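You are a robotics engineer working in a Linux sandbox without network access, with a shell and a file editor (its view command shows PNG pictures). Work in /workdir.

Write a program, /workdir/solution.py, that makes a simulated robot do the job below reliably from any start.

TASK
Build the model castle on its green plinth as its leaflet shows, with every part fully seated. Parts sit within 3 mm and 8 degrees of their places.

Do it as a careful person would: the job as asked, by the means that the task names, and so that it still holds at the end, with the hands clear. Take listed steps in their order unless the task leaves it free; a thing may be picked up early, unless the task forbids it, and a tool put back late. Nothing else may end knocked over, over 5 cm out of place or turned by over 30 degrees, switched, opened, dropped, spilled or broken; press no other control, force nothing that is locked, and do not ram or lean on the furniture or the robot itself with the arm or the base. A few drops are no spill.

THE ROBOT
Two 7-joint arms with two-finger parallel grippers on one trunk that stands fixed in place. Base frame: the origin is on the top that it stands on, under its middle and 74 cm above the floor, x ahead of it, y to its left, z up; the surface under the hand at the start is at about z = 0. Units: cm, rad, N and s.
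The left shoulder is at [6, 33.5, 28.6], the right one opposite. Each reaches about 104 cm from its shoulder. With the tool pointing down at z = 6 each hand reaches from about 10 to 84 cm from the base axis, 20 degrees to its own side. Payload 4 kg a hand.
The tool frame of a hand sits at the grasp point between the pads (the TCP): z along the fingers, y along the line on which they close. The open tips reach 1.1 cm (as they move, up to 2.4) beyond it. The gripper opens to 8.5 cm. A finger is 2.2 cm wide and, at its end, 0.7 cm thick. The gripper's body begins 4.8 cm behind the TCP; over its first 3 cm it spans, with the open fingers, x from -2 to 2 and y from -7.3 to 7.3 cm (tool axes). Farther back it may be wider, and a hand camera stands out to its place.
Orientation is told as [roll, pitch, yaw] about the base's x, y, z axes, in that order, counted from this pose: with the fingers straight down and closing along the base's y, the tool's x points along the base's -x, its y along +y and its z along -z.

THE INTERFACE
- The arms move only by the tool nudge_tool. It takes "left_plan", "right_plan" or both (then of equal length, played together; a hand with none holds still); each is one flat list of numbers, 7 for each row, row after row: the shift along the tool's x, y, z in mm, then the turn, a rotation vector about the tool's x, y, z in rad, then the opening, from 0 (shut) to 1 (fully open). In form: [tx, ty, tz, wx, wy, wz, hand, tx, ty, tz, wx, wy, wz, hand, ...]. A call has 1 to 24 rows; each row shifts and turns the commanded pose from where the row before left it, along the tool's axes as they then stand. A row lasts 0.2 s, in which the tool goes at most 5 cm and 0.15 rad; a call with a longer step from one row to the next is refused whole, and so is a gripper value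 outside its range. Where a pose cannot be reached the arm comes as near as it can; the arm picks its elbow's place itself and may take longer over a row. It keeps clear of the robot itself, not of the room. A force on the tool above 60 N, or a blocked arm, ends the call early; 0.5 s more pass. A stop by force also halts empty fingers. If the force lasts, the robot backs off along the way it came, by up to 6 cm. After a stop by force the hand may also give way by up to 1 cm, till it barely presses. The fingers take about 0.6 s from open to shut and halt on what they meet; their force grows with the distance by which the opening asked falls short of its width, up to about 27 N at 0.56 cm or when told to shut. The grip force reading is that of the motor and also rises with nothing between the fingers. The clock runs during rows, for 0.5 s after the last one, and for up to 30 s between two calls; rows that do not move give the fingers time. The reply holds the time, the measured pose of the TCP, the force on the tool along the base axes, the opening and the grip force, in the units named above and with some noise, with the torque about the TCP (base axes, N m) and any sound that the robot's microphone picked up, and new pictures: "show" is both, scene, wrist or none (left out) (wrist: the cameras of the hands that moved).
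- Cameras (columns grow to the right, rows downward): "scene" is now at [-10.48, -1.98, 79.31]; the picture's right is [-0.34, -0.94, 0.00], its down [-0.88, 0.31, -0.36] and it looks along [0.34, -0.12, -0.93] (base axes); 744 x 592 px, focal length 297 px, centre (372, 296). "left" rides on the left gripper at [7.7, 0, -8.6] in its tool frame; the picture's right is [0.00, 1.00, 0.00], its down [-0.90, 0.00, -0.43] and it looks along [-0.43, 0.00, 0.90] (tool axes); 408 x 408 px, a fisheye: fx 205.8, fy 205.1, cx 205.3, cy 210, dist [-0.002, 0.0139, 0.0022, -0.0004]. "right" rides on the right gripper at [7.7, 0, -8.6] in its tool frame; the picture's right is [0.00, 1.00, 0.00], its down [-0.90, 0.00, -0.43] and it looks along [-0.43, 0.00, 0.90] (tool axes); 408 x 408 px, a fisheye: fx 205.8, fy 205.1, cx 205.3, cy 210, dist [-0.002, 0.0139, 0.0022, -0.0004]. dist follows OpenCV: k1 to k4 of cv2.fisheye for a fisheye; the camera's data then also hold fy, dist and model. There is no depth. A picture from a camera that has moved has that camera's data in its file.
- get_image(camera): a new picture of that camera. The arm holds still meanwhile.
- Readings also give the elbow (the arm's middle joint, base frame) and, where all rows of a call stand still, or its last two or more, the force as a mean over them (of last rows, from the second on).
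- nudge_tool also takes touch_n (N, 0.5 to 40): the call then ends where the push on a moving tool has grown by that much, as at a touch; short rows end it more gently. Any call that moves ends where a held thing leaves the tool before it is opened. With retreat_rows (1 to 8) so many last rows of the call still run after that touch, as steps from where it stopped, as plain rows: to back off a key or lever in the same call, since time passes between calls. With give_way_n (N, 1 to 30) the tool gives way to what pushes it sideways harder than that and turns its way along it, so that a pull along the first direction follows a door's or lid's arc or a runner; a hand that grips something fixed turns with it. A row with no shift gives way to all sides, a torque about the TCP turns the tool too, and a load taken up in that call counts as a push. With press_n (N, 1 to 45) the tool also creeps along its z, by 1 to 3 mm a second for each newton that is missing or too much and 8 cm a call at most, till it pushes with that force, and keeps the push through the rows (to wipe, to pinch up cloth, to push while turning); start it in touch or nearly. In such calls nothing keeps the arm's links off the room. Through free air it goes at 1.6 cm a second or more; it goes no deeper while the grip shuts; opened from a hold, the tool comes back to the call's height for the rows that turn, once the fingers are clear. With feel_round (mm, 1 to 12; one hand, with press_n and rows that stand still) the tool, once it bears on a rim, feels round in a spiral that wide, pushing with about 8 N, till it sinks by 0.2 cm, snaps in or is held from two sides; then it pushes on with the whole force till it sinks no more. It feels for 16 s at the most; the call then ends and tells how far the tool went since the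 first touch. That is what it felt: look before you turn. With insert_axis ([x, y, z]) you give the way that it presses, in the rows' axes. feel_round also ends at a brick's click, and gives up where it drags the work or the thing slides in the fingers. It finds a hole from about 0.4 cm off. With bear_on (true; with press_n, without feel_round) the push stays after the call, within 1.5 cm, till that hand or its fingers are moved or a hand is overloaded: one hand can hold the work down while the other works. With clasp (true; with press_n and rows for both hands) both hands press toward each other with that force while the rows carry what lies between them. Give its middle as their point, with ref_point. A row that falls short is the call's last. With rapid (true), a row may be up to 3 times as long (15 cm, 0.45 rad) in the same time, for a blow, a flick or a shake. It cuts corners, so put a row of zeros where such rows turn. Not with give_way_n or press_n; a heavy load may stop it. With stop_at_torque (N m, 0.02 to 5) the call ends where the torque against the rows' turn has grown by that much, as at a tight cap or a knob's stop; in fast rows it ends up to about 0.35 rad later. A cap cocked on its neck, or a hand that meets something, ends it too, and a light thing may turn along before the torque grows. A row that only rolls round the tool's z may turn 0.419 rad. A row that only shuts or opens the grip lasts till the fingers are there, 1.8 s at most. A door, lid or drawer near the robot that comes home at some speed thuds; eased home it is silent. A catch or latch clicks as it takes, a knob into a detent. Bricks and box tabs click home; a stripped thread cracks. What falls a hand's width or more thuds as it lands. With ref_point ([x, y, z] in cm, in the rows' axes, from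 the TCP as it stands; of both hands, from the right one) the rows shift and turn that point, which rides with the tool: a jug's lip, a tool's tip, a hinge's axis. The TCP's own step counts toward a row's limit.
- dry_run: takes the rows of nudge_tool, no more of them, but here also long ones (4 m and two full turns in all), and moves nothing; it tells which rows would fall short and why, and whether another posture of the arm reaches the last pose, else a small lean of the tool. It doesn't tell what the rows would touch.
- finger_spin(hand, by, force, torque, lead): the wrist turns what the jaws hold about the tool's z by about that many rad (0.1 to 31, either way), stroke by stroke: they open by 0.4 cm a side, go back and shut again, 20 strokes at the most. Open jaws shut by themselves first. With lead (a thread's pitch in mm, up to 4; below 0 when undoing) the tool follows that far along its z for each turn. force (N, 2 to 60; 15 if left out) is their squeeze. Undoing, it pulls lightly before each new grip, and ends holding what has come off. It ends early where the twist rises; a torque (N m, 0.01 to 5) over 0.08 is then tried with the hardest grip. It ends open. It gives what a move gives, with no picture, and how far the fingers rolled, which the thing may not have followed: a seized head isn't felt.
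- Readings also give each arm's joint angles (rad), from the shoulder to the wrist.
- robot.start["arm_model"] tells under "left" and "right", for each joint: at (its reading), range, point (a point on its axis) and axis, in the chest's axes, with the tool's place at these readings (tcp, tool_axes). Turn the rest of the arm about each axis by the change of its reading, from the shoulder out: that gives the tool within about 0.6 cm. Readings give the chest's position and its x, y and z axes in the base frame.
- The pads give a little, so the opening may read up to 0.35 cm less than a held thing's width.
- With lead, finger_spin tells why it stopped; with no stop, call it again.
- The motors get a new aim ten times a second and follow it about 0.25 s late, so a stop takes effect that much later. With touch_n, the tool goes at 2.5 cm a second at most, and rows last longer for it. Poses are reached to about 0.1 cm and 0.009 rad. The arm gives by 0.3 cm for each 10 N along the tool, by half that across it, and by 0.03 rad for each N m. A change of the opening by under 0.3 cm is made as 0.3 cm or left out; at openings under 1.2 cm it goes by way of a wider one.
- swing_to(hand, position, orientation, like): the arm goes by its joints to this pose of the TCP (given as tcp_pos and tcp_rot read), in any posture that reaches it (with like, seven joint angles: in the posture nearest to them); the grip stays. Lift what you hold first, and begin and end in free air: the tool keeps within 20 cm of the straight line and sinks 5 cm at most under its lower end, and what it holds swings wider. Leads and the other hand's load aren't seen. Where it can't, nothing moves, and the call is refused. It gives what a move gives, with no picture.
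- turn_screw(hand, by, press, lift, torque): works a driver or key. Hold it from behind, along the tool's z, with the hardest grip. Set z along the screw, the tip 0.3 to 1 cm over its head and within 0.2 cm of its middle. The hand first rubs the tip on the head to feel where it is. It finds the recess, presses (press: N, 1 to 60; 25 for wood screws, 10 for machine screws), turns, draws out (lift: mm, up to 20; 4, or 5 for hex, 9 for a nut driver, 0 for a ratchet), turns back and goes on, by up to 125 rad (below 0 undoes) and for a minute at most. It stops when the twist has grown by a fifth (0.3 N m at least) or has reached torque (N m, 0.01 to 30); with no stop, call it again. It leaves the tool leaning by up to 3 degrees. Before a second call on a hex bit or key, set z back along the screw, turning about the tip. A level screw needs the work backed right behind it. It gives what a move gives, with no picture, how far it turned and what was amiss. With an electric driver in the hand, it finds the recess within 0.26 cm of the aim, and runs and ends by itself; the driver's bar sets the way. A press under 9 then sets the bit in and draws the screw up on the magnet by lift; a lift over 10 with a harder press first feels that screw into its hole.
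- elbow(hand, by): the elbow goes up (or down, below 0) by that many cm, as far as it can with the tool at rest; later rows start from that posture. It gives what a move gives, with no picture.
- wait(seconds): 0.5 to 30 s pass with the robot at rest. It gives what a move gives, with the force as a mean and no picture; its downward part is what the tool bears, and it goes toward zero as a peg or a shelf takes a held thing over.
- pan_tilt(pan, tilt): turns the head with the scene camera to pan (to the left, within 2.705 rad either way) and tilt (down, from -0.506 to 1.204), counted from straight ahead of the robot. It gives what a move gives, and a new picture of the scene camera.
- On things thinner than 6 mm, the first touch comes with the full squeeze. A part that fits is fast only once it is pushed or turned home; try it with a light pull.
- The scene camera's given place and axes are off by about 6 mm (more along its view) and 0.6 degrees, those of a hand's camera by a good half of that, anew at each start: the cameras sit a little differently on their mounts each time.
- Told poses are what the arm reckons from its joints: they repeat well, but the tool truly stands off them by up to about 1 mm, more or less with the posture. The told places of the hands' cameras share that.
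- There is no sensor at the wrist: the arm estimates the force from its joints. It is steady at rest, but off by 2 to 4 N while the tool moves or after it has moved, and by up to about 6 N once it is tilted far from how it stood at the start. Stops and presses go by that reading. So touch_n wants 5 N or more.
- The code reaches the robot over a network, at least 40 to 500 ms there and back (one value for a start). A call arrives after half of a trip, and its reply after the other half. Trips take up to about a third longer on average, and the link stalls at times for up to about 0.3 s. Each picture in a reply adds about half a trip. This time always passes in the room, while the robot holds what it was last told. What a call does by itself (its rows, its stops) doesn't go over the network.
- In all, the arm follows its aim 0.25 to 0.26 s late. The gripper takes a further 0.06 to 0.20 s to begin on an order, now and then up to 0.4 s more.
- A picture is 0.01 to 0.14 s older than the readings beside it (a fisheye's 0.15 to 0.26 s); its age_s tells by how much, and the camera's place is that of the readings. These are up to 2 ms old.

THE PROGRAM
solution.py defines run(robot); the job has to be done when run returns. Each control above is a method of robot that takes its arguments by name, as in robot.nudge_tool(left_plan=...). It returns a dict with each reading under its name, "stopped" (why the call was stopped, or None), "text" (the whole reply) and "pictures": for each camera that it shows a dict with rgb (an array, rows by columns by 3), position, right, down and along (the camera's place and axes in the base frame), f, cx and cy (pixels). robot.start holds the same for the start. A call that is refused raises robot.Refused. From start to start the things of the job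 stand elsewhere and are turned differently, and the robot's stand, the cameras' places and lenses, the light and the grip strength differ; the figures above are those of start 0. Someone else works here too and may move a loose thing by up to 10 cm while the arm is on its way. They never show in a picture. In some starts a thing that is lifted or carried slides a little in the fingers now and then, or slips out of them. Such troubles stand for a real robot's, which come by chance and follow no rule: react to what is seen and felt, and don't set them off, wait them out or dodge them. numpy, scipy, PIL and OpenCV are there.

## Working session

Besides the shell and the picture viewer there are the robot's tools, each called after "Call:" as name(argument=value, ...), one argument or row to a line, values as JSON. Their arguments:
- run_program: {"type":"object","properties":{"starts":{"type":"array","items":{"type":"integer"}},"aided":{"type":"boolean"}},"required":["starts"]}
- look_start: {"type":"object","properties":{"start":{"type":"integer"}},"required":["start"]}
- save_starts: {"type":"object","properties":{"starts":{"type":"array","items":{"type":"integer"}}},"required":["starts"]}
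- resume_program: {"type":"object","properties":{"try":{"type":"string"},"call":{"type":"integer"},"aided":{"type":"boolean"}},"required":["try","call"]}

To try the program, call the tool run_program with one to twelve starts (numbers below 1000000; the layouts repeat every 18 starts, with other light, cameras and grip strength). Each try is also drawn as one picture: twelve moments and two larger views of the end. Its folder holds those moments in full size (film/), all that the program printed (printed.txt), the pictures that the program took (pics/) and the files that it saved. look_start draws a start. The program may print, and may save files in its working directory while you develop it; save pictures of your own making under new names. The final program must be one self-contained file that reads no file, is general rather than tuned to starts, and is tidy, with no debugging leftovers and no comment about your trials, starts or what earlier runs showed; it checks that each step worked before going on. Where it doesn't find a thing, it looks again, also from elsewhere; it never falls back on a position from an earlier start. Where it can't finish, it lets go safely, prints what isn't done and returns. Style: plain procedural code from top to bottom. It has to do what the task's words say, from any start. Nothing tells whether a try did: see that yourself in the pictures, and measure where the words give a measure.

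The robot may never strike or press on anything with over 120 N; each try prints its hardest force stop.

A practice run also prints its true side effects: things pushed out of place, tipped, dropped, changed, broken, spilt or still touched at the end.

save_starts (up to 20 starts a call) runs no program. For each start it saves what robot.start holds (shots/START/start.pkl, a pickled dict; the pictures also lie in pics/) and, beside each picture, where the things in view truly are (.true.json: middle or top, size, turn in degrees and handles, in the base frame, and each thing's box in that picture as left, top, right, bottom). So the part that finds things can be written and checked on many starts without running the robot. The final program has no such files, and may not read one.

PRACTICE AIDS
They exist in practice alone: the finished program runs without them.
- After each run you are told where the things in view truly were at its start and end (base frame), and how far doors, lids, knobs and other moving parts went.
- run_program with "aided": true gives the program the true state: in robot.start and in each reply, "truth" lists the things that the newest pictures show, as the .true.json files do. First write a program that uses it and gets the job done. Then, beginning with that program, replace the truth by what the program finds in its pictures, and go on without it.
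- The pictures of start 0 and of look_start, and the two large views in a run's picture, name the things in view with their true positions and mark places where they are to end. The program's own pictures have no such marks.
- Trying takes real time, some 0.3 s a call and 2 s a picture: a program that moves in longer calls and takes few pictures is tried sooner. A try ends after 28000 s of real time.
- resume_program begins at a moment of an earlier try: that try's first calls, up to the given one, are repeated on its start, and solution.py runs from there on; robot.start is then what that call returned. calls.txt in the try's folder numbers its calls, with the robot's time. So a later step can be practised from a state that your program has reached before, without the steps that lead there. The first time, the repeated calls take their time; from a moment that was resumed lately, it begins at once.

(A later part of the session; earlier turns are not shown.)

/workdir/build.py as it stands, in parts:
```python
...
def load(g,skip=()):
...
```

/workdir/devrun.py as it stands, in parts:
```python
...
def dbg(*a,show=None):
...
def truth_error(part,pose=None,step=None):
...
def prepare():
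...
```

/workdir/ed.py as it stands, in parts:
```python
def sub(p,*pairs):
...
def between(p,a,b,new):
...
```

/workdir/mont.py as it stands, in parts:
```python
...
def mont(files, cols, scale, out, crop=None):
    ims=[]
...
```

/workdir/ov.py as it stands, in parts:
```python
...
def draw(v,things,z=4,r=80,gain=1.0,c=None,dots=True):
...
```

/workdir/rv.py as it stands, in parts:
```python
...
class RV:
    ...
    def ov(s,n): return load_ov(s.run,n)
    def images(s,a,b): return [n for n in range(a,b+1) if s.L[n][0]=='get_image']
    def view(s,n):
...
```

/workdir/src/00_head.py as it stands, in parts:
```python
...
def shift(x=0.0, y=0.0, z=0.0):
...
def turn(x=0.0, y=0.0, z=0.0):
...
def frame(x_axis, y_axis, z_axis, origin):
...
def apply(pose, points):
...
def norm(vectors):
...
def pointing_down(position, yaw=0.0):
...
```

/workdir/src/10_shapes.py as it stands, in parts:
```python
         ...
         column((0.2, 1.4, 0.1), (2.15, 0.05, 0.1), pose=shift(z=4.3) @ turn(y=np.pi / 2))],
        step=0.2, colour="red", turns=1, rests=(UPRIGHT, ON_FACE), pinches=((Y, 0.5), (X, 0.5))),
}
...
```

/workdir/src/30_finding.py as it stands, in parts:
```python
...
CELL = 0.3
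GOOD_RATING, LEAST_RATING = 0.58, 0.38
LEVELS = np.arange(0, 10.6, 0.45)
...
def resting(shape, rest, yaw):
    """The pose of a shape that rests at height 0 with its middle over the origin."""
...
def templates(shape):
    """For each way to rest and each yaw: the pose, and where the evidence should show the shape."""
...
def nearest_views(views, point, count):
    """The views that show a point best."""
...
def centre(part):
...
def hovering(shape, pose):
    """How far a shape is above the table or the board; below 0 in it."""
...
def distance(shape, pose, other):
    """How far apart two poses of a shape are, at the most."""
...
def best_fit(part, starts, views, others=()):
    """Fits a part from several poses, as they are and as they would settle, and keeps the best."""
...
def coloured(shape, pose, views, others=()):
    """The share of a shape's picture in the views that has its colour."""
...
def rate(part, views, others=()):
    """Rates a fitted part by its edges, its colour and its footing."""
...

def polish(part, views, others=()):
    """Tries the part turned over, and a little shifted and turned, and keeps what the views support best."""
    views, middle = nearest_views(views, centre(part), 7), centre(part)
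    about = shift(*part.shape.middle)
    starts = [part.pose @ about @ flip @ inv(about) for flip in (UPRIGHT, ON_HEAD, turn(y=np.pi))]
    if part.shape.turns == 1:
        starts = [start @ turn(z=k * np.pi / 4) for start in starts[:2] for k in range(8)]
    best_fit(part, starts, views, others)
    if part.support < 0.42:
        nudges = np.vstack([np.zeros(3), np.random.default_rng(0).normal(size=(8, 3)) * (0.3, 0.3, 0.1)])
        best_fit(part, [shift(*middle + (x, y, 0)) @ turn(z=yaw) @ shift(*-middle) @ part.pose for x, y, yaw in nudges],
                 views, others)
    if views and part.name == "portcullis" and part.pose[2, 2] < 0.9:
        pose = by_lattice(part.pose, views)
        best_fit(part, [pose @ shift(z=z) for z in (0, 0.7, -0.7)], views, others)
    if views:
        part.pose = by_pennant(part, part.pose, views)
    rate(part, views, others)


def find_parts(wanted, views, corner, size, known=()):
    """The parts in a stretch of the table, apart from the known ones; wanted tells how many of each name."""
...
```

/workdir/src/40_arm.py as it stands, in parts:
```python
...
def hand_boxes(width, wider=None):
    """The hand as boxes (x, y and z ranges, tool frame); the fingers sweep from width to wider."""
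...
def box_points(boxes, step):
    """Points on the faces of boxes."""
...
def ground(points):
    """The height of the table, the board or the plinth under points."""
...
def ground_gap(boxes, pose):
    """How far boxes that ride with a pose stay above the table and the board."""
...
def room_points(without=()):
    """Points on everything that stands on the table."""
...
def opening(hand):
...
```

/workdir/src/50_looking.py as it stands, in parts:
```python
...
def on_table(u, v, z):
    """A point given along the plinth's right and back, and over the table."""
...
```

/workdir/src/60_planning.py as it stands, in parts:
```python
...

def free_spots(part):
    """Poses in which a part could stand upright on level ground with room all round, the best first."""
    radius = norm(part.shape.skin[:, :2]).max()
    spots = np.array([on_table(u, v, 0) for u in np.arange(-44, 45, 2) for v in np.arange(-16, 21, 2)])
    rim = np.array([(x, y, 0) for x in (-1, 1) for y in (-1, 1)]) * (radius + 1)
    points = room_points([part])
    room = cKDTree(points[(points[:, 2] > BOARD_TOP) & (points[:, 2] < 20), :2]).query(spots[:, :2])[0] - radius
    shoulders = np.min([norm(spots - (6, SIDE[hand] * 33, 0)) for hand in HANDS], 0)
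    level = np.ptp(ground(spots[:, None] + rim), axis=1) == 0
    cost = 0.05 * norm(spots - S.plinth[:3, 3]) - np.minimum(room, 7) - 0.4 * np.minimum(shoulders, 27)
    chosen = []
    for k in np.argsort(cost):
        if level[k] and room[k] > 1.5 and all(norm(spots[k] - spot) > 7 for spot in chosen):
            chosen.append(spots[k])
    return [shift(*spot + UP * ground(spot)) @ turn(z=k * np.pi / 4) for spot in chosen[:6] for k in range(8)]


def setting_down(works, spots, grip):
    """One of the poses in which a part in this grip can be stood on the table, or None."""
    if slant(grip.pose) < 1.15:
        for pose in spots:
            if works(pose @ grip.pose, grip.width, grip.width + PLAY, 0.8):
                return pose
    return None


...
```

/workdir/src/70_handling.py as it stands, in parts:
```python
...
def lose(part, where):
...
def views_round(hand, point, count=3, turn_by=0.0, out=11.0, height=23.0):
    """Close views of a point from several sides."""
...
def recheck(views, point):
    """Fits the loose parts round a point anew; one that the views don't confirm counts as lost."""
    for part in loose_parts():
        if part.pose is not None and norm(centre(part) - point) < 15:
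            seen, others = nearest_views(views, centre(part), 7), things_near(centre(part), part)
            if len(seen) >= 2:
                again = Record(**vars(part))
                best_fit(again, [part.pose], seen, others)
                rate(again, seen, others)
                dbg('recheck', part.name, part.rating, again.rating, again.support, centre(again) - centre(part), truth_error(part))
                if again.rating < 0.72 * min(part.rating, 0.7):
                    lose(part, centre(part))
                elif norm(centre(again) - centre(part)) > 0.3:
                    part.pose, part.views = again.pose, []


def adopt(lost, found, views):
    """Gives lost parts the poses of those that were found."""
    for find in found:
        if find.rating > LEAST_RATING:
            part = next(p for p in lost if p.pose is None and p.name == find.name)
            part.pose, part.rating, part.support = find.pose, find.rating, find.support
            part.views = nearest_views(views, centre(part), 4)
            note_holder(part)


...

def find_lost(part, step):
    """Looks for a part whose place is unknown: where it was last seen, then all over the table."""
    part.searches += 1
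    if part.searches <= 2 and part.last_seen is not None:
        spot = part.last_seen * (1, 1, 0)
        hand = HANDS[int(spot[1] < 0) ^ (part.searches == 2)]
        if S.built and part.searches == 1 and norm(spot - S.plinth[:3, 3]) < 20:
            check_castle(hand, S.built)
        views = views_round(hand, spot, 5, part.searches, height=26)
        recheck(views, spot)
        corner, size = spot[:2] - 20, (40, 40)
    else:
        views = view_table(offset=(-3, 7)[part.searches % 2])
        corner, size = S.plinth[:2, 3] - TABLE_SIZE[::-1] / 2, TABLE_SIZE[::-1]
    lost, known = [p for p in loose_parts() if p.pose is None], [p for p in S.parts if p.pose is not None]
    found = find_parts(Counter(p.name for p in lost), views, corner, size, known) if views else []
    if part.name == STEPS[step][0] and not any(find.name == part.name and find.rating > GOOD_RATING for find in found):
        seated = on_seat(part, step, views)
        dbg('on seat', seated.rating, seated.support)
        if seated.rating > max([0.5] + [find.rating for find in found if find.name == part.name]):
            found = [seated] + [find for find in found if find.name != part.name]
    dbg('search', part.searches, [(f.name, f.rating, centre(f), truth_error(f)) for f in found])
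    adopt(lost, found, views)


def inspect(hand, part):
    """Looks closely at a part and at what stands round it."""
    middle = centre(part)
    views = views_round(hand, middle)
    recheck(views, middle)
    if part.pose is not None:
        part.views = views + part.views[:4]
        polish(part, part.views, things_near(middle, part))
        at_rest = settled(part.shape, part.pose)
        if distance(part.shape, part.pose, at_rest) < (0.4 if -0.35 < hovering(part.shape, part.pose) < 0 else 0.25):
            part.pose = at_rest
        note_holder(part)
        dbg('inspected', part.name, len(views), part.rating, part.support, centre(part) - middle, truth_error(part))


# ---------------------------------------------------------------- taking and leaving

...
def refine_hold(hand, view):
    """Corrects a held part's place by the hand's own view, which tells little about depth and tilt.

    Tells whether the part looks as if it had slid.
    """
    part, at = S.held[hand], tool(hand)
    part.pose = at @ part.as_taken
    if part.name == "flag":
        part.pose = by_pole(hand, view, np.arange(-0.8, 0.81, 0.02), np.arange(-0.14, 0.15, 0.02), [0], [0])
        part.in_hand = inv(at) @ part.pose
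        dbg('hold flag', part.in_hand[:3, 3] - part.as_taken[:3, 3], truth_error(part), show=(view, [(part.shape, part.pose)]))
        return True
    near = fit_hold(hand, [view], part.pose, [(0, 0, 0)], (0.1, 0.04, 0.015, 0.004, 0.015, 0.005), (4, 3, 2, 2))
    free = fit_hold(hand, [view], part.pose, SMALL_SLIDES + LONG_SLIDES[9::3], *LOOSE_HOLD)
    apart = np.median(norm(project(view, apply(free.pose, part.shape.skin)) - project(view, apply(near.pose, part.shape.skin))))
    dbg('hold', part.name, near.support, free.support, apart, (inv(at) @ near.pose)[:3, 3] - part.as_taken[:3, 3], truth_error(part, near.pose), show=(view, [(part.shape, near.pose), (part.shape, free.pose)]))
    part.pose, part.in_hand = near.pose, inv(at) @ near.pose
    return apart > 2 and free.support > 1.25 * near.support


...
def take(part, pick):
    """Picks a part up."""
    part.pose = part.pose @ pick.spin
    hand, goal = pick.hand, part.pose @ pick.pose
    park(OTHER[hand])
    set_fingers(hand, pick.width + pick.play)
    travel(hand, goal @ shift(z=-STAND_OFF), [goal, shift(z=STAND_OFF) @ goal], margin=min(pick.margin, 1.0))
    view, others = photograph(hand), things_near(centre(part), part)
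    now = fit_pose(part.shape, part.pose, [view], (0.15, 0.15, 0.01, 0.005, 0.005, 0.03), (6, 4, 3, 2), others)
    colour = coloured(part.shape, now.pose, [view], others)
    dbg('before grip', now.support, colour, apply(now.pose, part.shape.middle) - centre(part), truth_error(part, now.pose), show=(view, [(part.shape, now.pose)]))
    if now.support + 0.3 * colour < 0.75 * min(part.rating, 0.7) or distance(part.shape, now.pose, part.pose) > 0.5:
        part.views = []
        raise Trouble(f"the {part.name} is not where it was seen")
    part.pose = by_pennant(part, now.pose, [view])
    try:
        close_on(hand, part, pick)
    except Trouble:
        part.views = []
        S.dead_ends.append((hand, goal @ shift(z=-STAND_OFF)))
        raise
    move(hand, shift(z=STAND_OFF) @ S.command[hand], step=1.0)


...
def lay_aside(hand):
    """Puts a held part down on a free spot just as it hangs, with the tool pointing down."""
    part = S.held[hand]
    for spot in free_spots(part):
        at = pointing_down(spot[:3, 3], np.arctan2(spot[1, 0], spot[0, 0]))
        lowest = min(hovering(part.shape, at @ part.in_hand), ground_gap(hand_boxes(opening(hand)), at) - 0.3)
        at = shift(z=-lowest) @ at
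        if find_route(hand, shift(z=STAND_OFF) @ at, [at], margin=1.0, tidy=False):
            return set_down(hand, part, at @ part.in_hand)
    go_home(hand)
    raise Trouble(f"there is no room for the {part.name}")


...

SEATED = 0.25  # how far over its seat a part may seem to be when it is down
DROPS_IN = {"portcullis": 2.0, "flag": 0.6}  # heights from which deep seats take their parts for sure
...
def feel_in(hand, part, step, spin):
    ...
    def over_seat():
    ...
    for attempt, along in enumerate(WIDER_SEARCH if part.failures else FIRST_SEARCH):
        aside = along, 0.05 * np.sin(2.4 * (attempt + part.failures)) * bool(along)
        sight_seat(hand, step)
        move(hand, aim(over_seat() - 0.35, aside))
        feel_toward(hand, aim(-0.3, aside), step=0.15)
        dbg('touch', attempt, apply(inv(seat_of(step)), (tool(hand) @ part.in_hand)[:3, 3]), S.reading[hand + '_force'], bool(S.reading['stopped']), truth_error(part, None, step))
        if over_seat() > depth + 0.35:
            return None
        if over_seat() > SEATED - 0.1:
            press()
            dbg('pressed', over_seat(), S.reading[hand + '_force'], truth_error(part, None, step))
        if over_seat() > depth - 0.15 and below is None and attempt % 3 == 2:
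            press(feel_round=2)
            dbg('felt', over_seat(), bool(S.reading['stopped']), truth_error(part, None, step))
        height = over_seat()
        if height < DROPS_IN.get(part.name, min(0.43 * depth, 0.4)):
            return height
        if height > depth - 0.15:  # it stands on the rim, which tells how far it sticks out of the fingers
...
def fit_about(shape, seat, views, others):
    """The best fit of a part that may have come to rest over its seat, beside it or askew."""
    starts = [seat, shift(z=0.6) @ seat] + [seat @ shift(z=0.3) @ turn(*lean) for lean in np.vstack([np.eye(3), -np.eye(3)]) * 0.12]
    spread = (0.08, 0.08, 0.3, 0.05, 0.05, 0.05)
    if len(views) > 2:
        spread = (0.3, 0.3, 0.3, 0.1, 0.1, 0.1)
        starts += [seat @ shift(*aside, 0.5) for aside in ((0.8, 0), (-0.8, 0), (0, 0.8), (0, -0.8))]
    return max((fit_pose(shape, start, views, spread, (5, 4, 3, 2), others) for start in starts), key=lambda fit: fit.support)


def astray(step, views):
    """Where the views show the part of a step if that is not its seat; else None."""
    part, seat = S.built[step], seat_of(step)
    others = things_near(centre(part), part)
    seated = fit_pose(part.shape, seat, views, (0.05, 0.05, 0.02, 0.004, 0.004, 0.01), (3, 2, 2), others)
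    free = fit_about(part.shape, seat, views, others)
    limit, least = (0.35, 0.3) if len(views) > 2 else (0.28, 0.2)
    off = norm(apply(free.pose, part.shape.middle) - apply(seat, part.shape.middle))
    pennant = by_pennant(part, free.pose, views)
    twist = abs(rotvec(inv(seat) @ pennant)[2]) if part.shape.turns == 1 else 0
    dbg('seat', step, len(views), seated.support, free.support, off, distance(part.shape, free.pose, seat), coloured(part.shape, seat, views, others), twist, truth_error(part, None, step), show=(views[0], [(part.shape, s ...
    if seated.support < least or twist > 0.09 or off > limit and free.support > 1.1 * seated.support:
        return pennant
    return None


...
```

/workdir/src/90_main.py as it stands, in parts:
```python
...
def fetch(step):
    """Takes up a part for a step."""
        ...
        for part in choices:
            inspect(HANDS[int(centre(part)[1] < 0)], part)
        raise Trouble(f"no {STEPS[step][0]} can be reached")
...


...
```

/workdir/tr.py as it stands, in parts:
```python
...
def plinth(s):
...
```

```bash
cd /workdir && awk '/STEP 8 /{c++} c>=1{print} /TRIAL .*step.: 8,/{exit}' runs/023_start48/dbg.txt | grep -v "elbow\|swing\|recheck [^t]\|seat \|plinth" | cut -c1-190 | tail -42; cat rv.py | head -50
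```

```text
 831 2197 | before grip 0.28 0.30 [0.05 0.11 -0.00] T[8.06 1.74 0.31] yaw+0 tilt 6/0 <ov85>
 834 2203 | closed 0.08 False 1.20 4.40 (2.20 -2.80 -0.50)
 836 2209 | TROUBLE the left hand did not get hold of the tower foot
 845 2232 | recheck tower foot 0.38 0.40 0.30 [0.00 0.03 -0.10] T[8.16 1.84 0.31] yaw+0 tilt 6/0
 845 2233 | inspected tower foot 3 0.42 0.33 [-0.11 0.34 -0.46] T[8.04 2.19 -0.16] yaw+0 tilt 6/0
 845 2234 | pick left place 4.40 0.36 0.60 0.00 0.11
 850 2245 | before grip 0.27 0.24 [-0.044 -0.048 0.000] T[8.00 2.14 -0.16] yaw+0 tilt 6/0 <ov86>
 853 2251 | closed 0.09 False 1.68 4.40 (2.80 -1.50 0.40)
 855 2259 | TROUBLE the left hand did not get hold of the tower foot
 864 2282 | recheck tower foot 0.42 0.41 0.31 [0.14 0.07 0.17] T[8.00 2.14 -0.16] yaw+0 tilt 6/0
 864 2283 | inspected tower foot 3 0.41 0.31 [0.16 -0.00 0.34] T[8.15 2.13 0.19] yaw+0 tilt 7/0
 864 2284 | pick left place 4.40 0.36 0.60 0.00 0.12
 868 2292 | before grip 0.26 0.27 [-0.045 -0.016 -0.000] T[8.11 2.12 0.19] yaw+0 tilt 7/0 <ov87>
 871 2297 | closed 0.07 False 1.68 4.40 (1.90 -1.40 0.70)
 873 2303 | TROUBLE the left hand did not get hold of the tower foot
 883 2325 | recheck tower foot 0.41 0.31 0.24 [-0.05 -0.11 -0.02] T[8.11 2.12 0.19] yaw+0 tilt 7/0
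 883 2326 | inspected tower foot 3 0.32 0.25 [-0.05 -0.12 0.01] T[8.06 2.00 0.20] yaw+0 tilt 6/0
 883 2328 | pick right place 4.40 0.36 0.60 0.00 0.11
 886 2335 | before grip 0.20 0.21 [-0.018 0.013 0.000] T[8.05 2.01 0.20] yaw+0 tilt 6/0 <ov88>
 889 2341 | closed 0.08 False 1.72 4.40 (3.00 -0.90 1.80)
 891 2346 | TROUBLE the right hand did not get hold of the tower foot
 900 2365 | recheck tower foot 0.32 0.32 0.24 [-0.060 0.030 0.014] T[8.05 2.01 0.20] yaw+0 tilt 6/0
 900 2365 | inspected tower foot 3 0.33 0.26 [0.18 -0.08 -0.49] T[8.22 1.93 -0.28] yaw+0 tilt 4/0
 900 2367 | pick right place 4.40 0.36 0.60 0.00 0.07
 905 2379 | before grip 0.13 0.22 [-0.12 0.03 -0.00] T[8.10 1.96 -0.28] yaw+0 tilt 4/0 <ov89>
 905 2379 | TROUBLE the tower foot is not where it was seen
 916 2407 | recheck tower foot 0.33 0.29 0.22 [-0.18 -0.05 0.16] T[8.22 1.93 -0.28] yaw+0 tilt 4/0
 916 2408 | inspected tower foot 3 0.31 0.24 [-0.97 -0.06 0.42] T[7.26 1.87 0.14] yaw+0 tilt 3/0
 916 2410 | pick right place 4.40 0.36 0.60 0.00 0.05
 920 2416 | before grip 0.12 0.17 [-0.08 -0.00 -0.00] T[7.18 1.87 0.14] yaw+0 tilt 3/0 <ov90>
 920 2416 | TROUBLE the tower foot is not where it was seen
 932 2445 | recheck tower foot 0.31 0.38 0.29 [-0.006 -0.009 -0.040] T[7.26 1.87 0.14] yaw+0 tilt 3/0
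 932 2445 | inspected tower foot 3 0.39 0.29 [0.34 -0.19 -0.01] T[7.60 1.68 0.13] yaw+0 tilt 3/0
 932 2447 | pick left place 4.40 0.36 0.60 0.00 0.05
 936 2454 | before grip 0.21 0.24 [0.11 0.09 0.00] T[7.70 1.77 0.13] yaw+0 tilt 3/0 <ov91>
 936 2454 | TROUBLE the tower foot is not where it was seen
 943 2470 | recheck tower foot 0.39 0.39 0.28 [0.10 -0.14 -0.07] T[7.60 1.68 0.13] yaw+0 tilt 3/0
 943 2471 | inspected tower foot 3 0.39 0.29 [0.28 0.38 -0.13] T[7.87 2.06 0.00] yaw+0 tilt 0/0
 943 2473 | pick left place 4.40 0.36 0.60 0.00 0.00
 946 2478 | before grip 0.21 0.22 [-0.014 0.026 -0.000] T[7.86 2.08 -0.00] yaw+0 tilt 0/0 <ov92>
 946 2478 | TROUBLE the tower foot is not where it was seen
 947 2480 | TRIAL {'step': 8, 'drop': 0.79} 188 NOT BUILT
"""rebuild views of a run: RV('018_start36').view(n)"""
from devrun import *
import devrun as D, json, glob, dev
from PIL import Image
from ov import draw, load_ov
from mont import mont
class RV:
    def __init__(s,run):
        s.d=glob.glob('/workdir/runs/%s*'%run)[0]; s.L=dev.read(s.d); s.run=run; s.R=[]; last={}
        for name,kw,r in s.L: last={**last,**r}; s.R.append(last)
        st=s.L[0][2]
        S.arm_model={h:{k:np.array(v) for k,v in st['arm_model'][h].items()} for h in HANDS}; S.chest=np.array(st['chest position']); S.robot_points=robot_points()
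        s.log=[l for l in open(s.d+'/dbg.txt').read().split('\n') if l[:4].strip().isdigit()]
        fs=sorted((f for f in glob.glob(s.d+'/pics/*.png') if not f.split('/')[-1].startswith('000_')),key=lambda f:int(f.split('/')[-1].split('_')[0]))
        ns=[n for n,(name,kw,r) in enumerate(s.L) if name in('get_image','pan_tilt')]; assert len(ns)==len(fs),(len(ns),len(fs)); s.files=dict(zip(ns,fs))
    def ov(s,n): return load_ov(s.run,n)
    def images(s,a,b): return [n for n in range(a,b+1) if s.L[n][0]=='get_image']
    def view(s,n):
        cam=s.L[n][1]['camera']; f=s.files[n][:-4]
        p=json.load(open(f+'.json')); p['rgb']=np.array(Image.open(f+'.png').convert('RGB')); S.reading=s.R[n]
        v=make_view(p,cam); v.blockers=[(FIXED_BOXES,np.eye(4))]+[b for h in HANDS for b in arm_blockers(h,h==cam)]
        v.truth=s.R[n]['truth']; v.n=n; return v
    def find(s,word): return [(int(l[:4]),l) for l in s.log if word in l]
```

```bash
cd /workdir && awk '/STEP 8 /{c++} c>=1{print} /TRIAL .*step.: 8,/{exit}' runs/023_start48/dbg.txt | grep -v "elbow\|swing\|seat \|plinth" | cut -c1-230 | head -24; cat > ratestat.py <<'E'
import glob,re,numpy as np,collections
G=collections.defaultdict(list);B=[]
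for f in sorted(glob.glob('runs/0[2-9][0-9]_start*/dbg.txt')):
    for l in open(f):
        m=re.search(r'\| inspected ([a-z ]+) (\d) (\S+) (\S+) \[.*?\] T\[(\S+) (\S+) (\S+)\]',l)
        if m:
            e=np.linalg.norm([float(x) for x in m.groups()[4:]])
            (G[m.group(1)] if e<.7 else B).append(float(m.group(3)) if e<.7 else (f[5:8]+f[-10:-8],m.group(1),float(m.group(3)),round(e,1)))
for n,v in G.items(): print(n,len(v),np.round(np.sort(v)[:5],2),np.median(v))
print(B)
E
python3 ratestat.py
```

```text
 759 2017 | STEP 8 tower foot
 769 2043 | recheck tower foot 0.76 0.71 0.51 [0.029 -0.018 -0.043] T[-0.01 0.05 0.01] yaw+0 tilt 0/0
 769 2043 | inspected tower foot 3 0.73 0.52 [0.006 -0.008 -0.008] T[-0.00 0.04 0.00] yaw+0 tilt 0/0
 769 2045 | pick left place 4.40 0.33 0.60 0.00 0.00
 773 2055 | before grip 0.51 0.79 [0.021 -0.031 0.001] T[0.02 0.01 0.00] yaw+0 tilt 0/0 <ov78>
 776 2061 | closed 0.14 False 4.37 4.40 (-1.10 -1.00 0.00)
 777 2064 | action place
 779 2074 | INJECT drop [1.14 -2.13 17.79]
 781 2079 | TROUBLE the tower foot has slipped out of the left hand
 804 2128 | search 1 ((tower foot 0.35 [31.57 6.10 4.43] T[9.67 1.50 0.03] yaw+0 tilt 90/0))
 820 2160 | search 2 ((tower foot 0.39 [29.96 6.25 4.74] T[8.06 1.65 0.34] yaw+0 tilt 8/0))
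 826 2178 | recheck tower foot 0.39 0.39 0.30 [-0.01 -0.12 -0.05] T[8.06 1.65 0.34] yaw+0 tilt 8/0
 826 2180 | inspected tower foot 3 0.38 0.29 [-0.057 -0.020 -0.032] T[8.00 1.63 0.31] yaw+0 tilt 6/0
 826 2183 | pick left place 4.40 0.45 0.60 0.00 0.11
 831 2197 | before grip 0.28 0.30 [0.05 0.11 -0.00] T[8.06 1.74 0.31] yaw+0 tilt 6/0 <ov85>
 834 2203 | closed 0.08 False 1.20 4.40 (2.20 -2.80 -0.50)
 836 2209 | TROUBLE the left hand did not get hold of the tower foot
 845 2232 | recheck tower foot 0.38 0.40 0.30 [0.00 0.03 -0.10] T[8.16 1.84 0.31] yaw+0 tilt 6/0
 845 2233 | inspected tower foot 3 0.42 0.33 [-0.11 0.34 -0.46] T[8.04 2.19 -0.16] yaw+0 tilt 6/0
 845 2234 | pick left place 4.40 0.36 0.60 0.00 0.11
 850 2245 | before grip 0.27 0.24 [-0.044 -0.048 0.000] T[8.00 2.14 -0.16] yaw+0 tilt 6/0 <ov86>
 853 2251 | closed 0.09 False 1.68 4.40 (2.80 -1.50 0.40)
 855 2259 | TROUBLE the left hand did not get hold of the tower foot
 864 2282 | recheck tower foot 0.42 0.41 0.31 [0.14 0.07 0.17] T[8.00 2.14 -0.16] yaw+0 tilt 6/0
short wall 56 [0.5  0.56 0.57 0.58 0.59] 0.68
long wall 43 [0.63 0.67 0.68 0.69 0.69] 0.72
keep 24 [0.6  0.61 0.62 0.63 0.64] 0.69
gate 22 [0.67 0.68 0.68 0.68 0.68] 0.71
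portcullis 37 [0.53 0.54 0.56 0.56 0.59] 0.65
gatehouse top 21 [0.52 0.55 0.62 0.62 0.62] 0.65
tower foot 36 [0.57 0.59 0.62 0.63 0.63] 0.71
turret 35 [0.6  0.6  0.6  0.63 0.64] 0.74
roof 29 [0.67 0.78 0.8  0.86 0.86] 0.92
battlement 22 [0.5  0.53 0.53 0.55 0.58] 0.62
flag 70 [0.61 0.74 0.74 0.75 0.77] 0.925
[('02236', 'flag', 0.52, np.float64(40.7)), ('02236', 'flag', 0.45, np.float64(40.9)), ('02236', 'flag', 0.45, np.float64(40.9)), ('02236', 'flag', 0.42, np.float64(41.0)), ('02236', 'flag', 0.44, np.float64(40.9)), ('02236', 'flag', 0.59, np.float64(40.7)), ('02236', 'flag', 0.54, np.float64(40.9)), ('02236', 'flag', 0.51, np.float64(40.9)), ('02236', 'flag', 0.51, np.float64(40.9)), ('02236', 'flag', 0.48, np.float64(40.9)), ('02236', 'flag', 0.45, np.float64(40.9)), ('02236', 'flag', 0.56, np.float64(40.6)), ('02236', 'flag', 0.55, np.float64(40.8)), ('02236', 'flag', 0.53, np.float64(40.8)), ('02236', 'flag', 0.5, np.float64(40.9)), ('02236', 'flag', 0.52, np.float64(40.8)), ('02236', 'flag', 0.54, np.float64(40.8)), ('02236', 'flag', 0.54, np.float64(40.8)), ('02247', 'portcullis', 0.59, np.float64(1.0)), ('02248', 'portcullis', 0.45, np.float64(62.0)), ('02248', 'portcullis', 0.31, np.float64(61.9)), ('02248', 'portcullis', 0.31, np.float64(61.8)), ('02248', 'portcullis', 0.31, np.float64(61.7)), ('02248', 'portcullis', 0.32, np.float64(61.9)), ('02248', 'portcullis', 0.33, np.float64(62.1)), ('02248', 'portcullis', 0.33, np.float64(62.1)), ('02248', 'portcullis', 0.34, np.float64(62.0)), ('02248', 'portcullis', 0.33, np.float64(62.0)), ('02248', 'portcullis', 0.33, np.float64(62.1)), ('02248', 'portcullis', 0.36, np.float64(62.0)), ('02248', 'portcullis', 0.34, np.float64(62.0)), ('02248', 'portcullis', 0.33, np.float64(62.1)), ('02248', 'portcullis', 0.34, np.float64(61.9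)), ('02248', 'portcullis', 0.33, np.float64(62.2)), ('02248', 'portcullis', 0.36, np.float64(62.1)), ('02248', 'portcullis', 0.37, np.float64(62.2)), ('02248', 'portcullis', 0.43, np.float64(62.5)), ('02337', 'turret', 0.43, np.float64(0.9)), ('02340', 'long wall', 0.76, np.float64(1.8)), ('02340', 'long wall', 0.7, np.float64(1.7)), ('02347', 'flag', 0.47, np.float64(3.4)), ('02347', 'flag', 0.54, np.float64(3.4)), ('02347', 'flag', 0.64, np.float64(3.4)), ('02347', 'flag', 0.62, np.float64(3.4)), ('02348', 'long wall', 0.57, np.float64(3.7)), ('02348', 'tower foot', 0.38, np.float64(8.2)), ('02348', 'tower foot', 0.42, np.float64(8.3)), ('02348', 'tower foot', 0.41, np.float64(8.4)), ('02348', 'tower foot', 0.32, np.float64(8.3)), ('02348', 'tower foot', 0.33, np.float64(8.4)), ('02348', 'tower foot', 0.31, np.float64(7.5)), ('02348', 'tower foot', 0.39, np.float64(7.8)), ('02348', 'tower foot', 0.39, np.float64(8.1)), ('02348', 'flag', 0.64, np.float64(3.2)), ('02348', 'flag', 0.64, np.float64(3.2)), ('02348', 'flag', 0.64, np.float64(3.2)), ('02348', 'flag', 0.65, np.float64(3.2)), ('02348', 'flag', 0.64, np.float64(3.3)), ('02348', 'flag', 0.64, np.float64(3.3)), ('02348', 'flag', 0.66, np.float64(3.3)), ('02348', 'flag', 0.65, np.float64(3.3)), ('02348', 'flag', 0.64, np.float64(3.3)), ('02348', 'flag', 0.64, np.float64(3.2)), ('02348', 'flag', 0.66, np.float64(3.3)), ('02348', 'flag', 0.65, np.float64(3.3)), ('02348', 'flag', 0.64, np.float64(3.3)), ('02348', 'flag', 0.65, np.float64(3.2)), ('02348', 'flag', 0.64, np.float64(3.2)), ('02348', 'flag', 0.64, np.float64(3.2)), ('02348', 'flag', 0.66, np.float64(3.3)), ('02348', 'flag', 0.63, np.float64(3.2)), ('02348', 'flag', 0.64, np.float64(3.2)), ('02348', 'flag', 0.66, np.float64(3.2)), ('02348', 'flag', 0.65, np.float64(3.2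))]
```

```bash
cd /workdir && cat ov.py | head -40; grep -n "flag" runs/023_start48/dbg.txt | grep "search\|before grip\|closed\|INJECT" | cut -c1-200 | head -8;  grep -n "flag" runs/023_start47/dbg.txt | grep "search\|before grip\|closed\|INJECT" | cut -c1-200 | head; python3 - <<'E'
from rv import *
r=RV('023_start48')
for n in (804,820,900):
    print(n,[(t['name'],np.round(t['centre'],1).tolist(),t['tilt']) for t in r.R[n]['truth'] if TRUE.get(t['name'])=='tower foot'])
seen={}
for n in range(781,len(r.R)):
    for t in r.R[n].get('truth',[]):
        if TRUE.get(t['name']) in('tower foot','flag'): seen[t['name']]=(n,np.round(t['centre'],1).tolist(),t['tilt'],t['yaw'])
print(seen, r.ov(85)[3][:3,3] if 0 else '')
E
```

```text
from devrun import *
import sys,glob,pickle
from mont import mont
def load_ov(run,n):
    d=glob.glob('/workdir/runs/%s*'%run)[0]
    v,th,S.mount,S.plinth,S.wood,parts,truth,tools=pickle.load(open('%s/ov/%s.pkl'%(d,n),'rb'))
    v=Record(**v); v.smooth=cv2.GaussianBlur(np.float32(v.rgb),(0,0),.6); v.truth=truth; v.tools=tools; v.parts=parts
    return v,[(PLINTH if k=='plinth' else SHAPES[k],p) for k,p in th]
def draw(v,things,z=4,r=80,gain=1.0,c=None,dots=True):
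    c=apply(things[0][1],things[0][0].middle) if c is None else c
    u=project(v,c); o=np.round(u-r).astype(int)
    im=cv2.warpAffine(np.ascontiguousarray(v.rgb[:,:,::-1]),np.array([[z,0,(-o[0]+.5)*z-.5],[0,z,(-o[1]+.5)*z-.5]],float),(2*r*z,2*r*z),flags=cv2.INTER_CUBIC)
    im=np.uint8(np.clip(255*(im/255*gain)**.8,0,255))
    for k,(sh,p) in enumerate(things if dots else []):
        e=seen_edges(v,sh,p)
        if len(e[0]):
          for q in project(v,apply(p,e[0])): cv2.circle(im,tuple(((q-o+.5)*z-.5).round().astype(int)),1,[(0,0,255),(0,255,255),(255,0,255)][k%3],-1)
    return im
if __name__=='__main__':
    run=sys.argv[1]; r=int(sys.argv[2]); ims=[]
    for n in sys.argv[3:]:
        v,th=load_ov(run,n); ims.append(draw(v,th,z=max(1,round(250/r)),r=r)); cv2.putText(ims[-1],n,(4,16),0,.6,(0,255,255),2)
    mont(ims,min(3,len(ims)),1,'v/ov.png')
661:1286 3406 | search 1 ((flag 0.64 [26.03 -27.34 1.00] T[-2.77 -1.64 -0.10] yaw-2 tilt 88/90))
748:1555 3913 | search 1 ((flag 0.47 [28.44 -11.83 1.05] T[-3.26 -0.83 -0.05] yaw+1 tilt 89/90))
804 [('grey tower foot', [21.9, 4.6, 4.4], 0), ('grey tower foot', [25.8, -35.7, 3.1], 90)]
820 [('grey tower foot', [21.9, 4.6, 4.4], 0), ('grey tower foot', [25.8, -35.7, 3.1], 90)]
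900 [('grey tower foot', [21.8, 4.5, 4.4], 0), ('grey tower foot', [25.8, -35.7, 3.1], 90)]
{'grey tower foot': (1631, [25.4, -35.3, 3.1], 90, 135.0), 'red flag': (1631, [28.8, -25.6, 1.1], 90, 122.0)} 
```

```bash
cd /workdir && awk '/STEP 10 /{c++} c>=1{print} /TRIAL .*step.: 10,/{exit}' runs/023_start37/dbg.txt | grep -v "elbow\|swing\|seat \|plinth\|recheck" | cut -c1-200 | head -34
```

```text
1214 2862 | STEP 10 turret
1226 2891 | inspected turret 3 0.71 0.47 [0.029 -0.055 -0.058] T[0.00 -0.07 0.01] yaw+0 tilt 12/12
1226 2891 | pick right place 5.00 0.67 0.60 0.00 0.21
1230 2897 | before grip 0.46 0.82 [-0.053 0.019 0.003] T[-0.05 -0.05 0.01] yaw+0 tilt 12/12 <ov128>
1233 2902 | closed 0.04 False 4.87 5.00 (-0.80 0.20 2.00)
1234 2904 | action place
1235 2907 | INJECT drop [-7.44 -2.31 17.82]
1237 2910 | TROUBLE the turret has slipped out of the right hand
1261 2973 | search 1 ((turret 0.36 [6.65 -4.31 2.35] T[0.05 -1.11 -0.05] yaw+0 tilt 0/85))
1275 3003 | search 2 ()
1371 3147 | search 3 ((turret 0.42 [6.92 -4.23 2.49] T[0.32 -1.03 0.09] yaw+0 tilt 7/85))
1379 3179 | inspected turret 3 0.43 0.31 [-0.03 0.14 -0.14] T[0.29 -0.88 -0.05] yaw+0 tilt 9/85
1379 3179 | pick left place 5.00 0.81 0.60 0.00 0.16
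1383 3186 | before grip 0.29 0.30 [-0.001 -0.010 0.000] T[0.29 -0.89 -0.05] yaw+0 tilt 9/85 <ov136>
1386 3191 | closed 0.05 False 1.68 5.00 (11.40 -6.40 1.90)
1388 3195 | TROUBLE the left hand did not get hold of the turret
1410 3249 | search 1 ()
1426 3286 | search 2 ()
1511 3441 | search 3 ((turret 0.33 [6.16 -1.98 2.54] T[-0.74 -0.28 0.14] yaw+0 tilt 82/84))
1607 3637 | search 4 ((turret 0.33 [52.42 -8.22 2.43] T[25.62 -12.72 -5.57] yaw+0 tilt 87/0))
1691 3796 | search 5 ((turret 0.31 [6.60 -1.38 2.17] T[-0.30 0.32 -0.23] yaw+0 tilt 1/84))
1691 3796 | TROUBLE no turret can be reached
1691 3796 | TROUBLE no turret can be reached
1691 3796 | TROUBLE no turret can be reached
1691 3796 | TROUBLE no turret can be reached
1691 3796 | TRIAL {'step': 10, 'drop': 0.79} 477 NOT BUILT
```

```bash
cd /workdir && cp -r src src_bak7 && echo '{}' > scen.json && cat ed.py && python3 - <<'E'
from ed import *
sub('10',('''turns=1, rests=(UPRIGHT, ON_FACE), pinches=((Y, 0.5), (X, 0.5))),''','''turns=1, rests=(UPRIGHT, ON_FACE, inv(ON_FACE)), pinches=((Y, 0.5), (X, 0.5))),'''))
sub('30',
('''GOOD_RATING, LEAST_RATING = 0.58, 0.38''','''GOOD_RATING, FAIR_RATING, LEAST_RATING = 0.58, 0.47, 0.38'''),
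('''    if part.shape.turns == 1:
        starts = [start @ turn(z=k * np.pi / 4) for start in starts[:2] for k in range(8)]
    best_fit(part, starts, views, others)
''','''    if part.name == "flag":
        starts = [start @ turn(z=k * np.pi / 4) for start in starts[:2] for k in range(8)]
        starts.append(part.pose @ shift(z=8.6) @ ON_HEAD)  # the same pennant with the pole on its other side
    best_fit(part, starts, views, others)
    if part.name == "long wall":
        best_fit(part, merlons_along(part.pose), views, others)
'''),
('''def polish(part, views, others=()):''','''def merlons_along(pose):
    """Poses of the long wall in which its merlons stand where they do in this one."""
    return [pose @ shift(x=1.8 * k) for k in range(-3, 4)]


def polish(part, views, others=()):'''))
between('60','def free_spots(part):','def setting_down(','''def free_spots(part, hanging=UPRIGHT):
    """Poses in which a part, tilted as it hangs, could be put on level ground with room all round, the best first."""
    poses = [resting(part.shape, frame(*hanging[:3, :3].T, np.zeros(3)), k * np.pi / 4) for k in range(8)]
    body = apply(poses[0], part.shape.skin)
    plot = np.unique(box_points(np.array([np.c_[body.min(0) - 1, body.max(0) + 1]]), 1.8) * (1, 1, 0), axis=0)
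    spots = np.array([on_table(u, v, 0) for u in np.arange(-44, 45, 2) for v in np.arange(-16, 21, 2)])
    plots = spots[:, None, None] + [apply(turn(z=k * np.pi / 4), plot) for k in range(8)]
    points = room_points([part])
    room = cKDTree(points[(points[:, 2] > BOARD_TOP) & (points[:, 2] < 20), :2]).query(plots[..., :2])[0].min(2)
    room[np.ptp(ground(plots), axis=2) > 0] = 0
    shoulders = np.min([norm(spots - (6, SIDE[hand] * 33, 0)) for hand in HANDS], 0)
    cost = 0.05 * norm(spots - S.plinth[:3, 3]) - np.minimum(room.max(1), 6) - 0.4 * np.minimum(shoulders, 27)
    chosen = []
    for k in np.argsort(cost):
        if room[k].max() > 1 and all(norm(spots[k] - spots[other]) > 7 for other in chosen):
            chosen.append(k)
    return [shift(*spots[k] + UP * ground(spots[k])) @ pose
            for k in chosen[:6] for pose, gap in zip(poses, room[k]) if gap > 1]


''')
sub('70',
('''    for spot in free_spots(part):
        at = pointing_down(spot[:3, 3], np.arctan2(spot[1, 0], spot[0, 0]))
        lowest = min(hovering(part.shape, at @ part.in_hand), ground_gap(hand_boxes(opening(hand)), at) - 0.3)
        at = shift(z=-lowest) @ at
''','''    for pose in free_spots(part, turn(y=np.pi) @ part.in_hand):
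        at = pose @ inv(part.in_hand)
        at = shift(z=max(0.3 - ground_gap(hand_boxes(opening(hand)), at), 0)) @ at
'''),
('''        part.views = []
        S.dead_ends.append((hand, goal @ shift(z=-STAND_OFF)))
''','''        lose(part, centre(part))
        S.dead_ends.append((hand, goal @ shift(z=-STAND_OFF)))
'''),
('''def adopt(lost, found, views):
    """Gives lost parts the poses of those that were found."""
    for find in found:
        if find.rating > LEAST_RATING:
            part = next(p for p in lost if p.pose is None and p.name == find.name)
            part.pose,''','''def least_rating(part):
    """How well a part has to fit the views; one that has long been looked for gets the benefit of the doubt."""
    return FAIR_RATING if part.searches < 4 else LEAST_RATING


def adopt(lost, found, views):
    """Gives lost parts the poses of those that were found."""
    for find in found:
        part = next(p for p in lost if p.pose is None and p.name == find.name)
        if find.rating > least_rating(part):
            part.pose,'''),
('''def find_lost(part, step):''','''def hand_near(point):
    return HANDS[int(point[1] < 0)]


def look_closer(find, views, known):
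    """The best fit of a doubtful find in close views, which are added to the others."""
    spot = centre(find) * (1, 1, 0)
    close = views_round(hand_near(spot), spot, 4)
    if len(close) < 4:
        close += views_round(OTHER[hand_near(spot)], spot, 4, 0.8)
    close, views[:] = close + nearest_views(views, spot, 3), views + close
    better = find_parts({find.name: 1}, close, spot[:2] - 12, (24, 24), known)
    dbg('closer', find.name, find.rating, spot, [(f.rating, centre(f), truth_error(f)) for f in better])
    return better


def find_lost(part, step):'''),
('''        hand = HANDS[int(spot[1] < 0) ^ (part.searches == 2)]
''','''        hand = hand_near(spot) if part.searches == 1 else OTHER[hand_near(spot)]
'''),
('''    dbg('search', part.searches,''','''    for find in [find for find in found if find.rating < FAIR_RATING + 0.05 and part.searches > 1]:
        found = [other for other in found if other is not find]
        found += look_closer(find, views, known + found)
    dbg('search', part.searches,'''),
('''        dbg('inspected', part.name, len(views), part.rating, part.support, centre(part) - middle, truth_error(part))
''','''        dbg('inspected', part.name, len(views), part.rating, part.support, centre(part) - middle, truth_error(part))
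        if part.rating < least_rating(part) - 0.02:
            lose(part, middle)
'''),
('''SEATED = 0.25  #''','''SEATED = 0.14  #'''),
('''        if over_seat() > SEATED - 0.1:
''','''        if over_seat() > SEATED:
'''),
('''for aside in ((0.8, 0), (-0.8, 0), (0, 0.8), (0, -0.8))]
''','''for aside in ((0.8, 0), (-0.8, 0), (0, 0.8), (0, -0.8))]
    if shape is SHAPES["long wall"]:
        starts += merlons_along(shift(z=0.3) @ seat)
'''),
('''    limit, least = (0.35, 0.3) if len(views) > 2 else (0.28, 0.2)
    off = norm(apply(free.pose, part.shape.middle) - apply(seat, part.shape.middle))
''','''    at_middle, anywhere, least = (0.35, 0.44, 0.27) if len(views) > 2 else (0.28, 0.52, 0.2)
    off = norm(apply(free.pose, part.shape.middle) - apply(seat, part.shape.middle))
    moved = off > at_middle or distance(part.shape, free.pose, seat) > anywhere
'''),
('''twist > 0.09 or off > limit and free''','''twist > 0.09 or moved and free'''))
sub('90',('''inspect(HANDS[int(centre(part)[1] < 0)], part)''','''inspect(hand_near(centre(part)), part)'''))
E
cat > t12.py <<'E'
from rv import *
import time
prepare()
for sh in SHAPES.values(): sh.templates=list(templates(sh))
def test(run,a,b,name,spot,ovn):
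    r=RV(run); v,_=r.ov(ovn); S.parts=[Record(name=n,shape=SHAPES[n],pose=p) for n,p in v.parts]; S.holders=[]
    import pickle,glob; st=pickle.load(open(sorted(glob.glob(r.d+'/state*.pkl'))[0],'rb'))[0]; S.leaflet=st['leaflet']
    V=[r.view(n) for n in r.images(a,b)]; S.robot=Record(truth=V[-1].truth)
    known=[p for p in S.parts if p.pose is not None and (p.name!=name or norm(centre(p)[:2]-spot)>6)]
    t=time.time(); F=find_parts({name:1},V,np.array(spot)-20,(40,40),known)
    print(run,len(V),[(round(f.rating,2),np.round(centre(f),1),truth_error(f)) for f in F],round(time.time()-t,1))
if __name__=='__main__':
    test('023_start48',1272,1286,'flag',(28,-26),120)
    test('023_start47',1541,1555,'flag',(30,-11),130)
    test('023_start48',190,200,'long wall',(33,-10),16)
    test('023_start37',1372,1379,'turret',(7,-4),136)
E
ls runs/023_start48/ov | wc -l; ls runs/023_start47/ov | wc -l; python3 t12.py
```

```text
def sub(p,*pairs):
    import glob
    p=glob.glob('/workdir/src/%s*'%p)[0] if p.isdigit() else p
    s=open(p).read()
    for a,b in pairs:
        assert s.count(a)==1,(p,a,s.count(a))
        s=s.replace(a,b)
    open(p,'w').write(s)
def between(p,a,b,new):
    import glob
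    p=glob.glob('/workdir/src/%s*'%p)[0]
    s=open(p).read(); i=s.index(a); j=s.index(b,i+1) if b else len(s)
    open(p,'w').write(s[:i]+new+s[j:])
154
173
023_start48 7 [(np.float64(0.97), array([ 28.8, -25.6,   1.1]), 'T[-0.00 0.15 0.01] yaw-1 tilt 90/90')] 1.7
023_start47 6 [(np.float64(0.73), array([ 31.6, -11. ,   1.2]), 'T[-0.08 0.04 0.07] yaw-0 tilt 91/90')] 1.7
023_start48 5 [(np.float64(0.69), array([ 35.6, -10.8,   4.2]), 'T[-0.10 0.11 0.00] yaw-0 tilt 7/7')] 3.7
023_start37 3 [(np.float64(0.43), array([ 6.8, -4.2,  2.1]), 'T[0.24 -1.02 -0.28] yaw+0 tilt 0/85')] 1.4
```

```bash
cd /workdir && python3 - <<'E'
from rv import *
r=RV('023_start37'); v,th=r.ov(136)
V=[r.view(n) for n in r.images(1372,1379)]+[v]
ims=[draw(w,th,z=3,r=60,dots=True) for w in V]
mont(ims,4,1,'v/ov.png')
print([ (t['centre'],t['tilt'],t['yaw']) for t in V[0].truth if 'turret' in t['name']])
E
```

```text
[([6.6, -3.2, 2.4], 85, -33.0), ([35.6, 22.6, 3.0], 0, 72.0), ([26.8, 4.5, 8.0], 0, -163.0), ([26.2, 35.6, 2.8], 19, 148.0)]
```

View /workdir/v/ov.png

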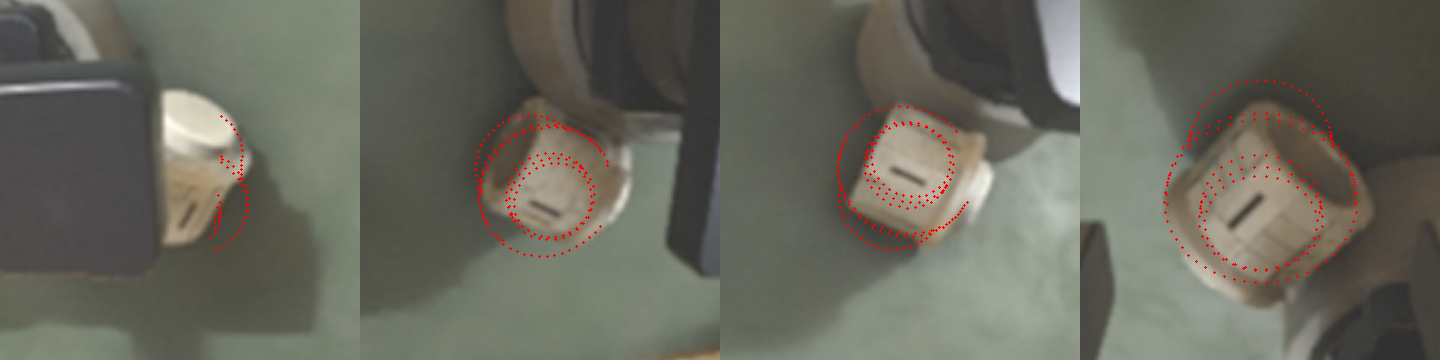

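```bash
cd /workdir && python3 - <<'E'
from ed import *
sub('30',
('''    if part.support < 0.42:
        nudges''','''    if part.support < 0.36:
        spot = shift(*middle[:2], ground(middle))
        best_fit(part, [part.pose] + [spot @ resting(part.shape, rest, k * np.pi / 6)
                                      for rest in part.shape.rests for k in range(12)], views, others)
    if part.support < 0.42:
        nudges'''),
('''"""Tries the part turned over, and a little shifted and turned, and keeps''','''"""Tries the part turned over, tipped over, shifted and turned, and keeps'''))
E
python3 t12.py; cat findtest.py | head -30
```

```text
023_start48 7 [(np.float64(0.97), array([ 28.8, -25.6,   1.1]), 'T[-0.00 0.15 0.01] yaw-1 tilt 90/90')] 1.6
023_start47 6 [(np.float64(0.73), array([ 31.6, -11. ,   1.2]), 'T[-0.08 0.04 0.07] yaw-0 tilt 91/90')] 1.7
023_start48 5 [(np.float64(0.69), array([ 35.6, -10.8,   4.2]), 'T[-0.10 0.11 0.00] yaw-0 tilt 7/7')] 3.4
023_start37 3 [(np.float64(0.43), array([ 6.8, -4.2,  2.1]), 'T[0.24 -1.03 -0.28] yaw+0 tilt 0/85')] 2.7
from devrun import *
import devrun as D
for sh in SHAPES.values(): sh.templates=list(templates(sh))
S.robot_points=robot_points()
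def dist(sh,p,q):
    N=sh.turns*(5 if sh.turns>4 else 1); k=np.arange(N)*2*np.pi/N; C=sh.bounds[[0,1,2],CORNERS]
    return min(norm(apply(p@turn(z=a),C)-apply(q,C)).mean() for a in k)
for s in map(int,sys.argv[1:]):
    V=D._load(s); t=time.time()
    C=find_parts(Counter(n for n,p in REF[s]),V,S.plinth[:2,3]-(32,56),(66,112)); out=[]
    for c in C:
        d=min(dist(c.shape,c.pose,p) for n,p in REF[s] if n==c.name)
        if d>.35 or c.rating<.52 or c.name=='flag': out.append('%s d%.1f r%.2f s%.2f'%(c.name,d,c.rating,c.support))
    pickle.dump([(c.name,c.pose) for c in C],open('cache/found%d.pkl'%s,'wb'))
    print(s,round(time.time()-t),len(C),'; '.join(out),flush=True)
```

```bash
cd /workdir && python3 - <<'E'
from rv import *
r=RV('023_start37'); v,th=r.ov(136)
V=[r.view(n) for n in r.images(1372,1379)]+[v]
sh=SHAPES['turret']; S.robot=Record(truth=V[0].truth); out=[]
for k in range(24):
    p=Record(shape=sh,name='turret'); best_fit(p,[shift(6.6,-3.2)@resting(sh,ON_FACE,k*np.pi/12)],V[:3]); rate(p,V[:3]); out.append((p.rating,p.support,k,p.pose))
out.sort(key=lambda o:-o[0])
for o in out[:4]: print(np.round(o[:3],2),np.round(apply(o[3],sh.middle),2),np.round(o[3][:3,2],2),coloured(sh,o[3],V[:3]))
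p=Record(shape=sh,name='turret',pose=th[0][1]); best_fit(p,[p.pose],V[:3]); rate(p,V[:3]); print(p.rating,p.support)
mont([draw(w,[(sh,out[0][3])],z=3,r=60) for w in V],4,1,'v/ov.png')
E
```

```text
[ 0.51  0.43 10.  ] [ 6.64 -3.19  2.34] [0.44 0.9  0.08] 0.3719345720638521
[ 0.37  0.29 15.  ] [ 6.32 -3.13  2.19] [-0.76  0.64  0.1 ] 0.37312055232368085
[0.36 0.28 9.  ] [ 6.77 -3.21  2.35] [0.61 0.79 0.1 ] 0.3623020974478599
[ 0.35  0.27 16.  ] [ 6.42 -2.91  2.26] [-0.86  0.51  0.07] 0.3715091597539993
0.4085594094036884 0.3027867090263083
```

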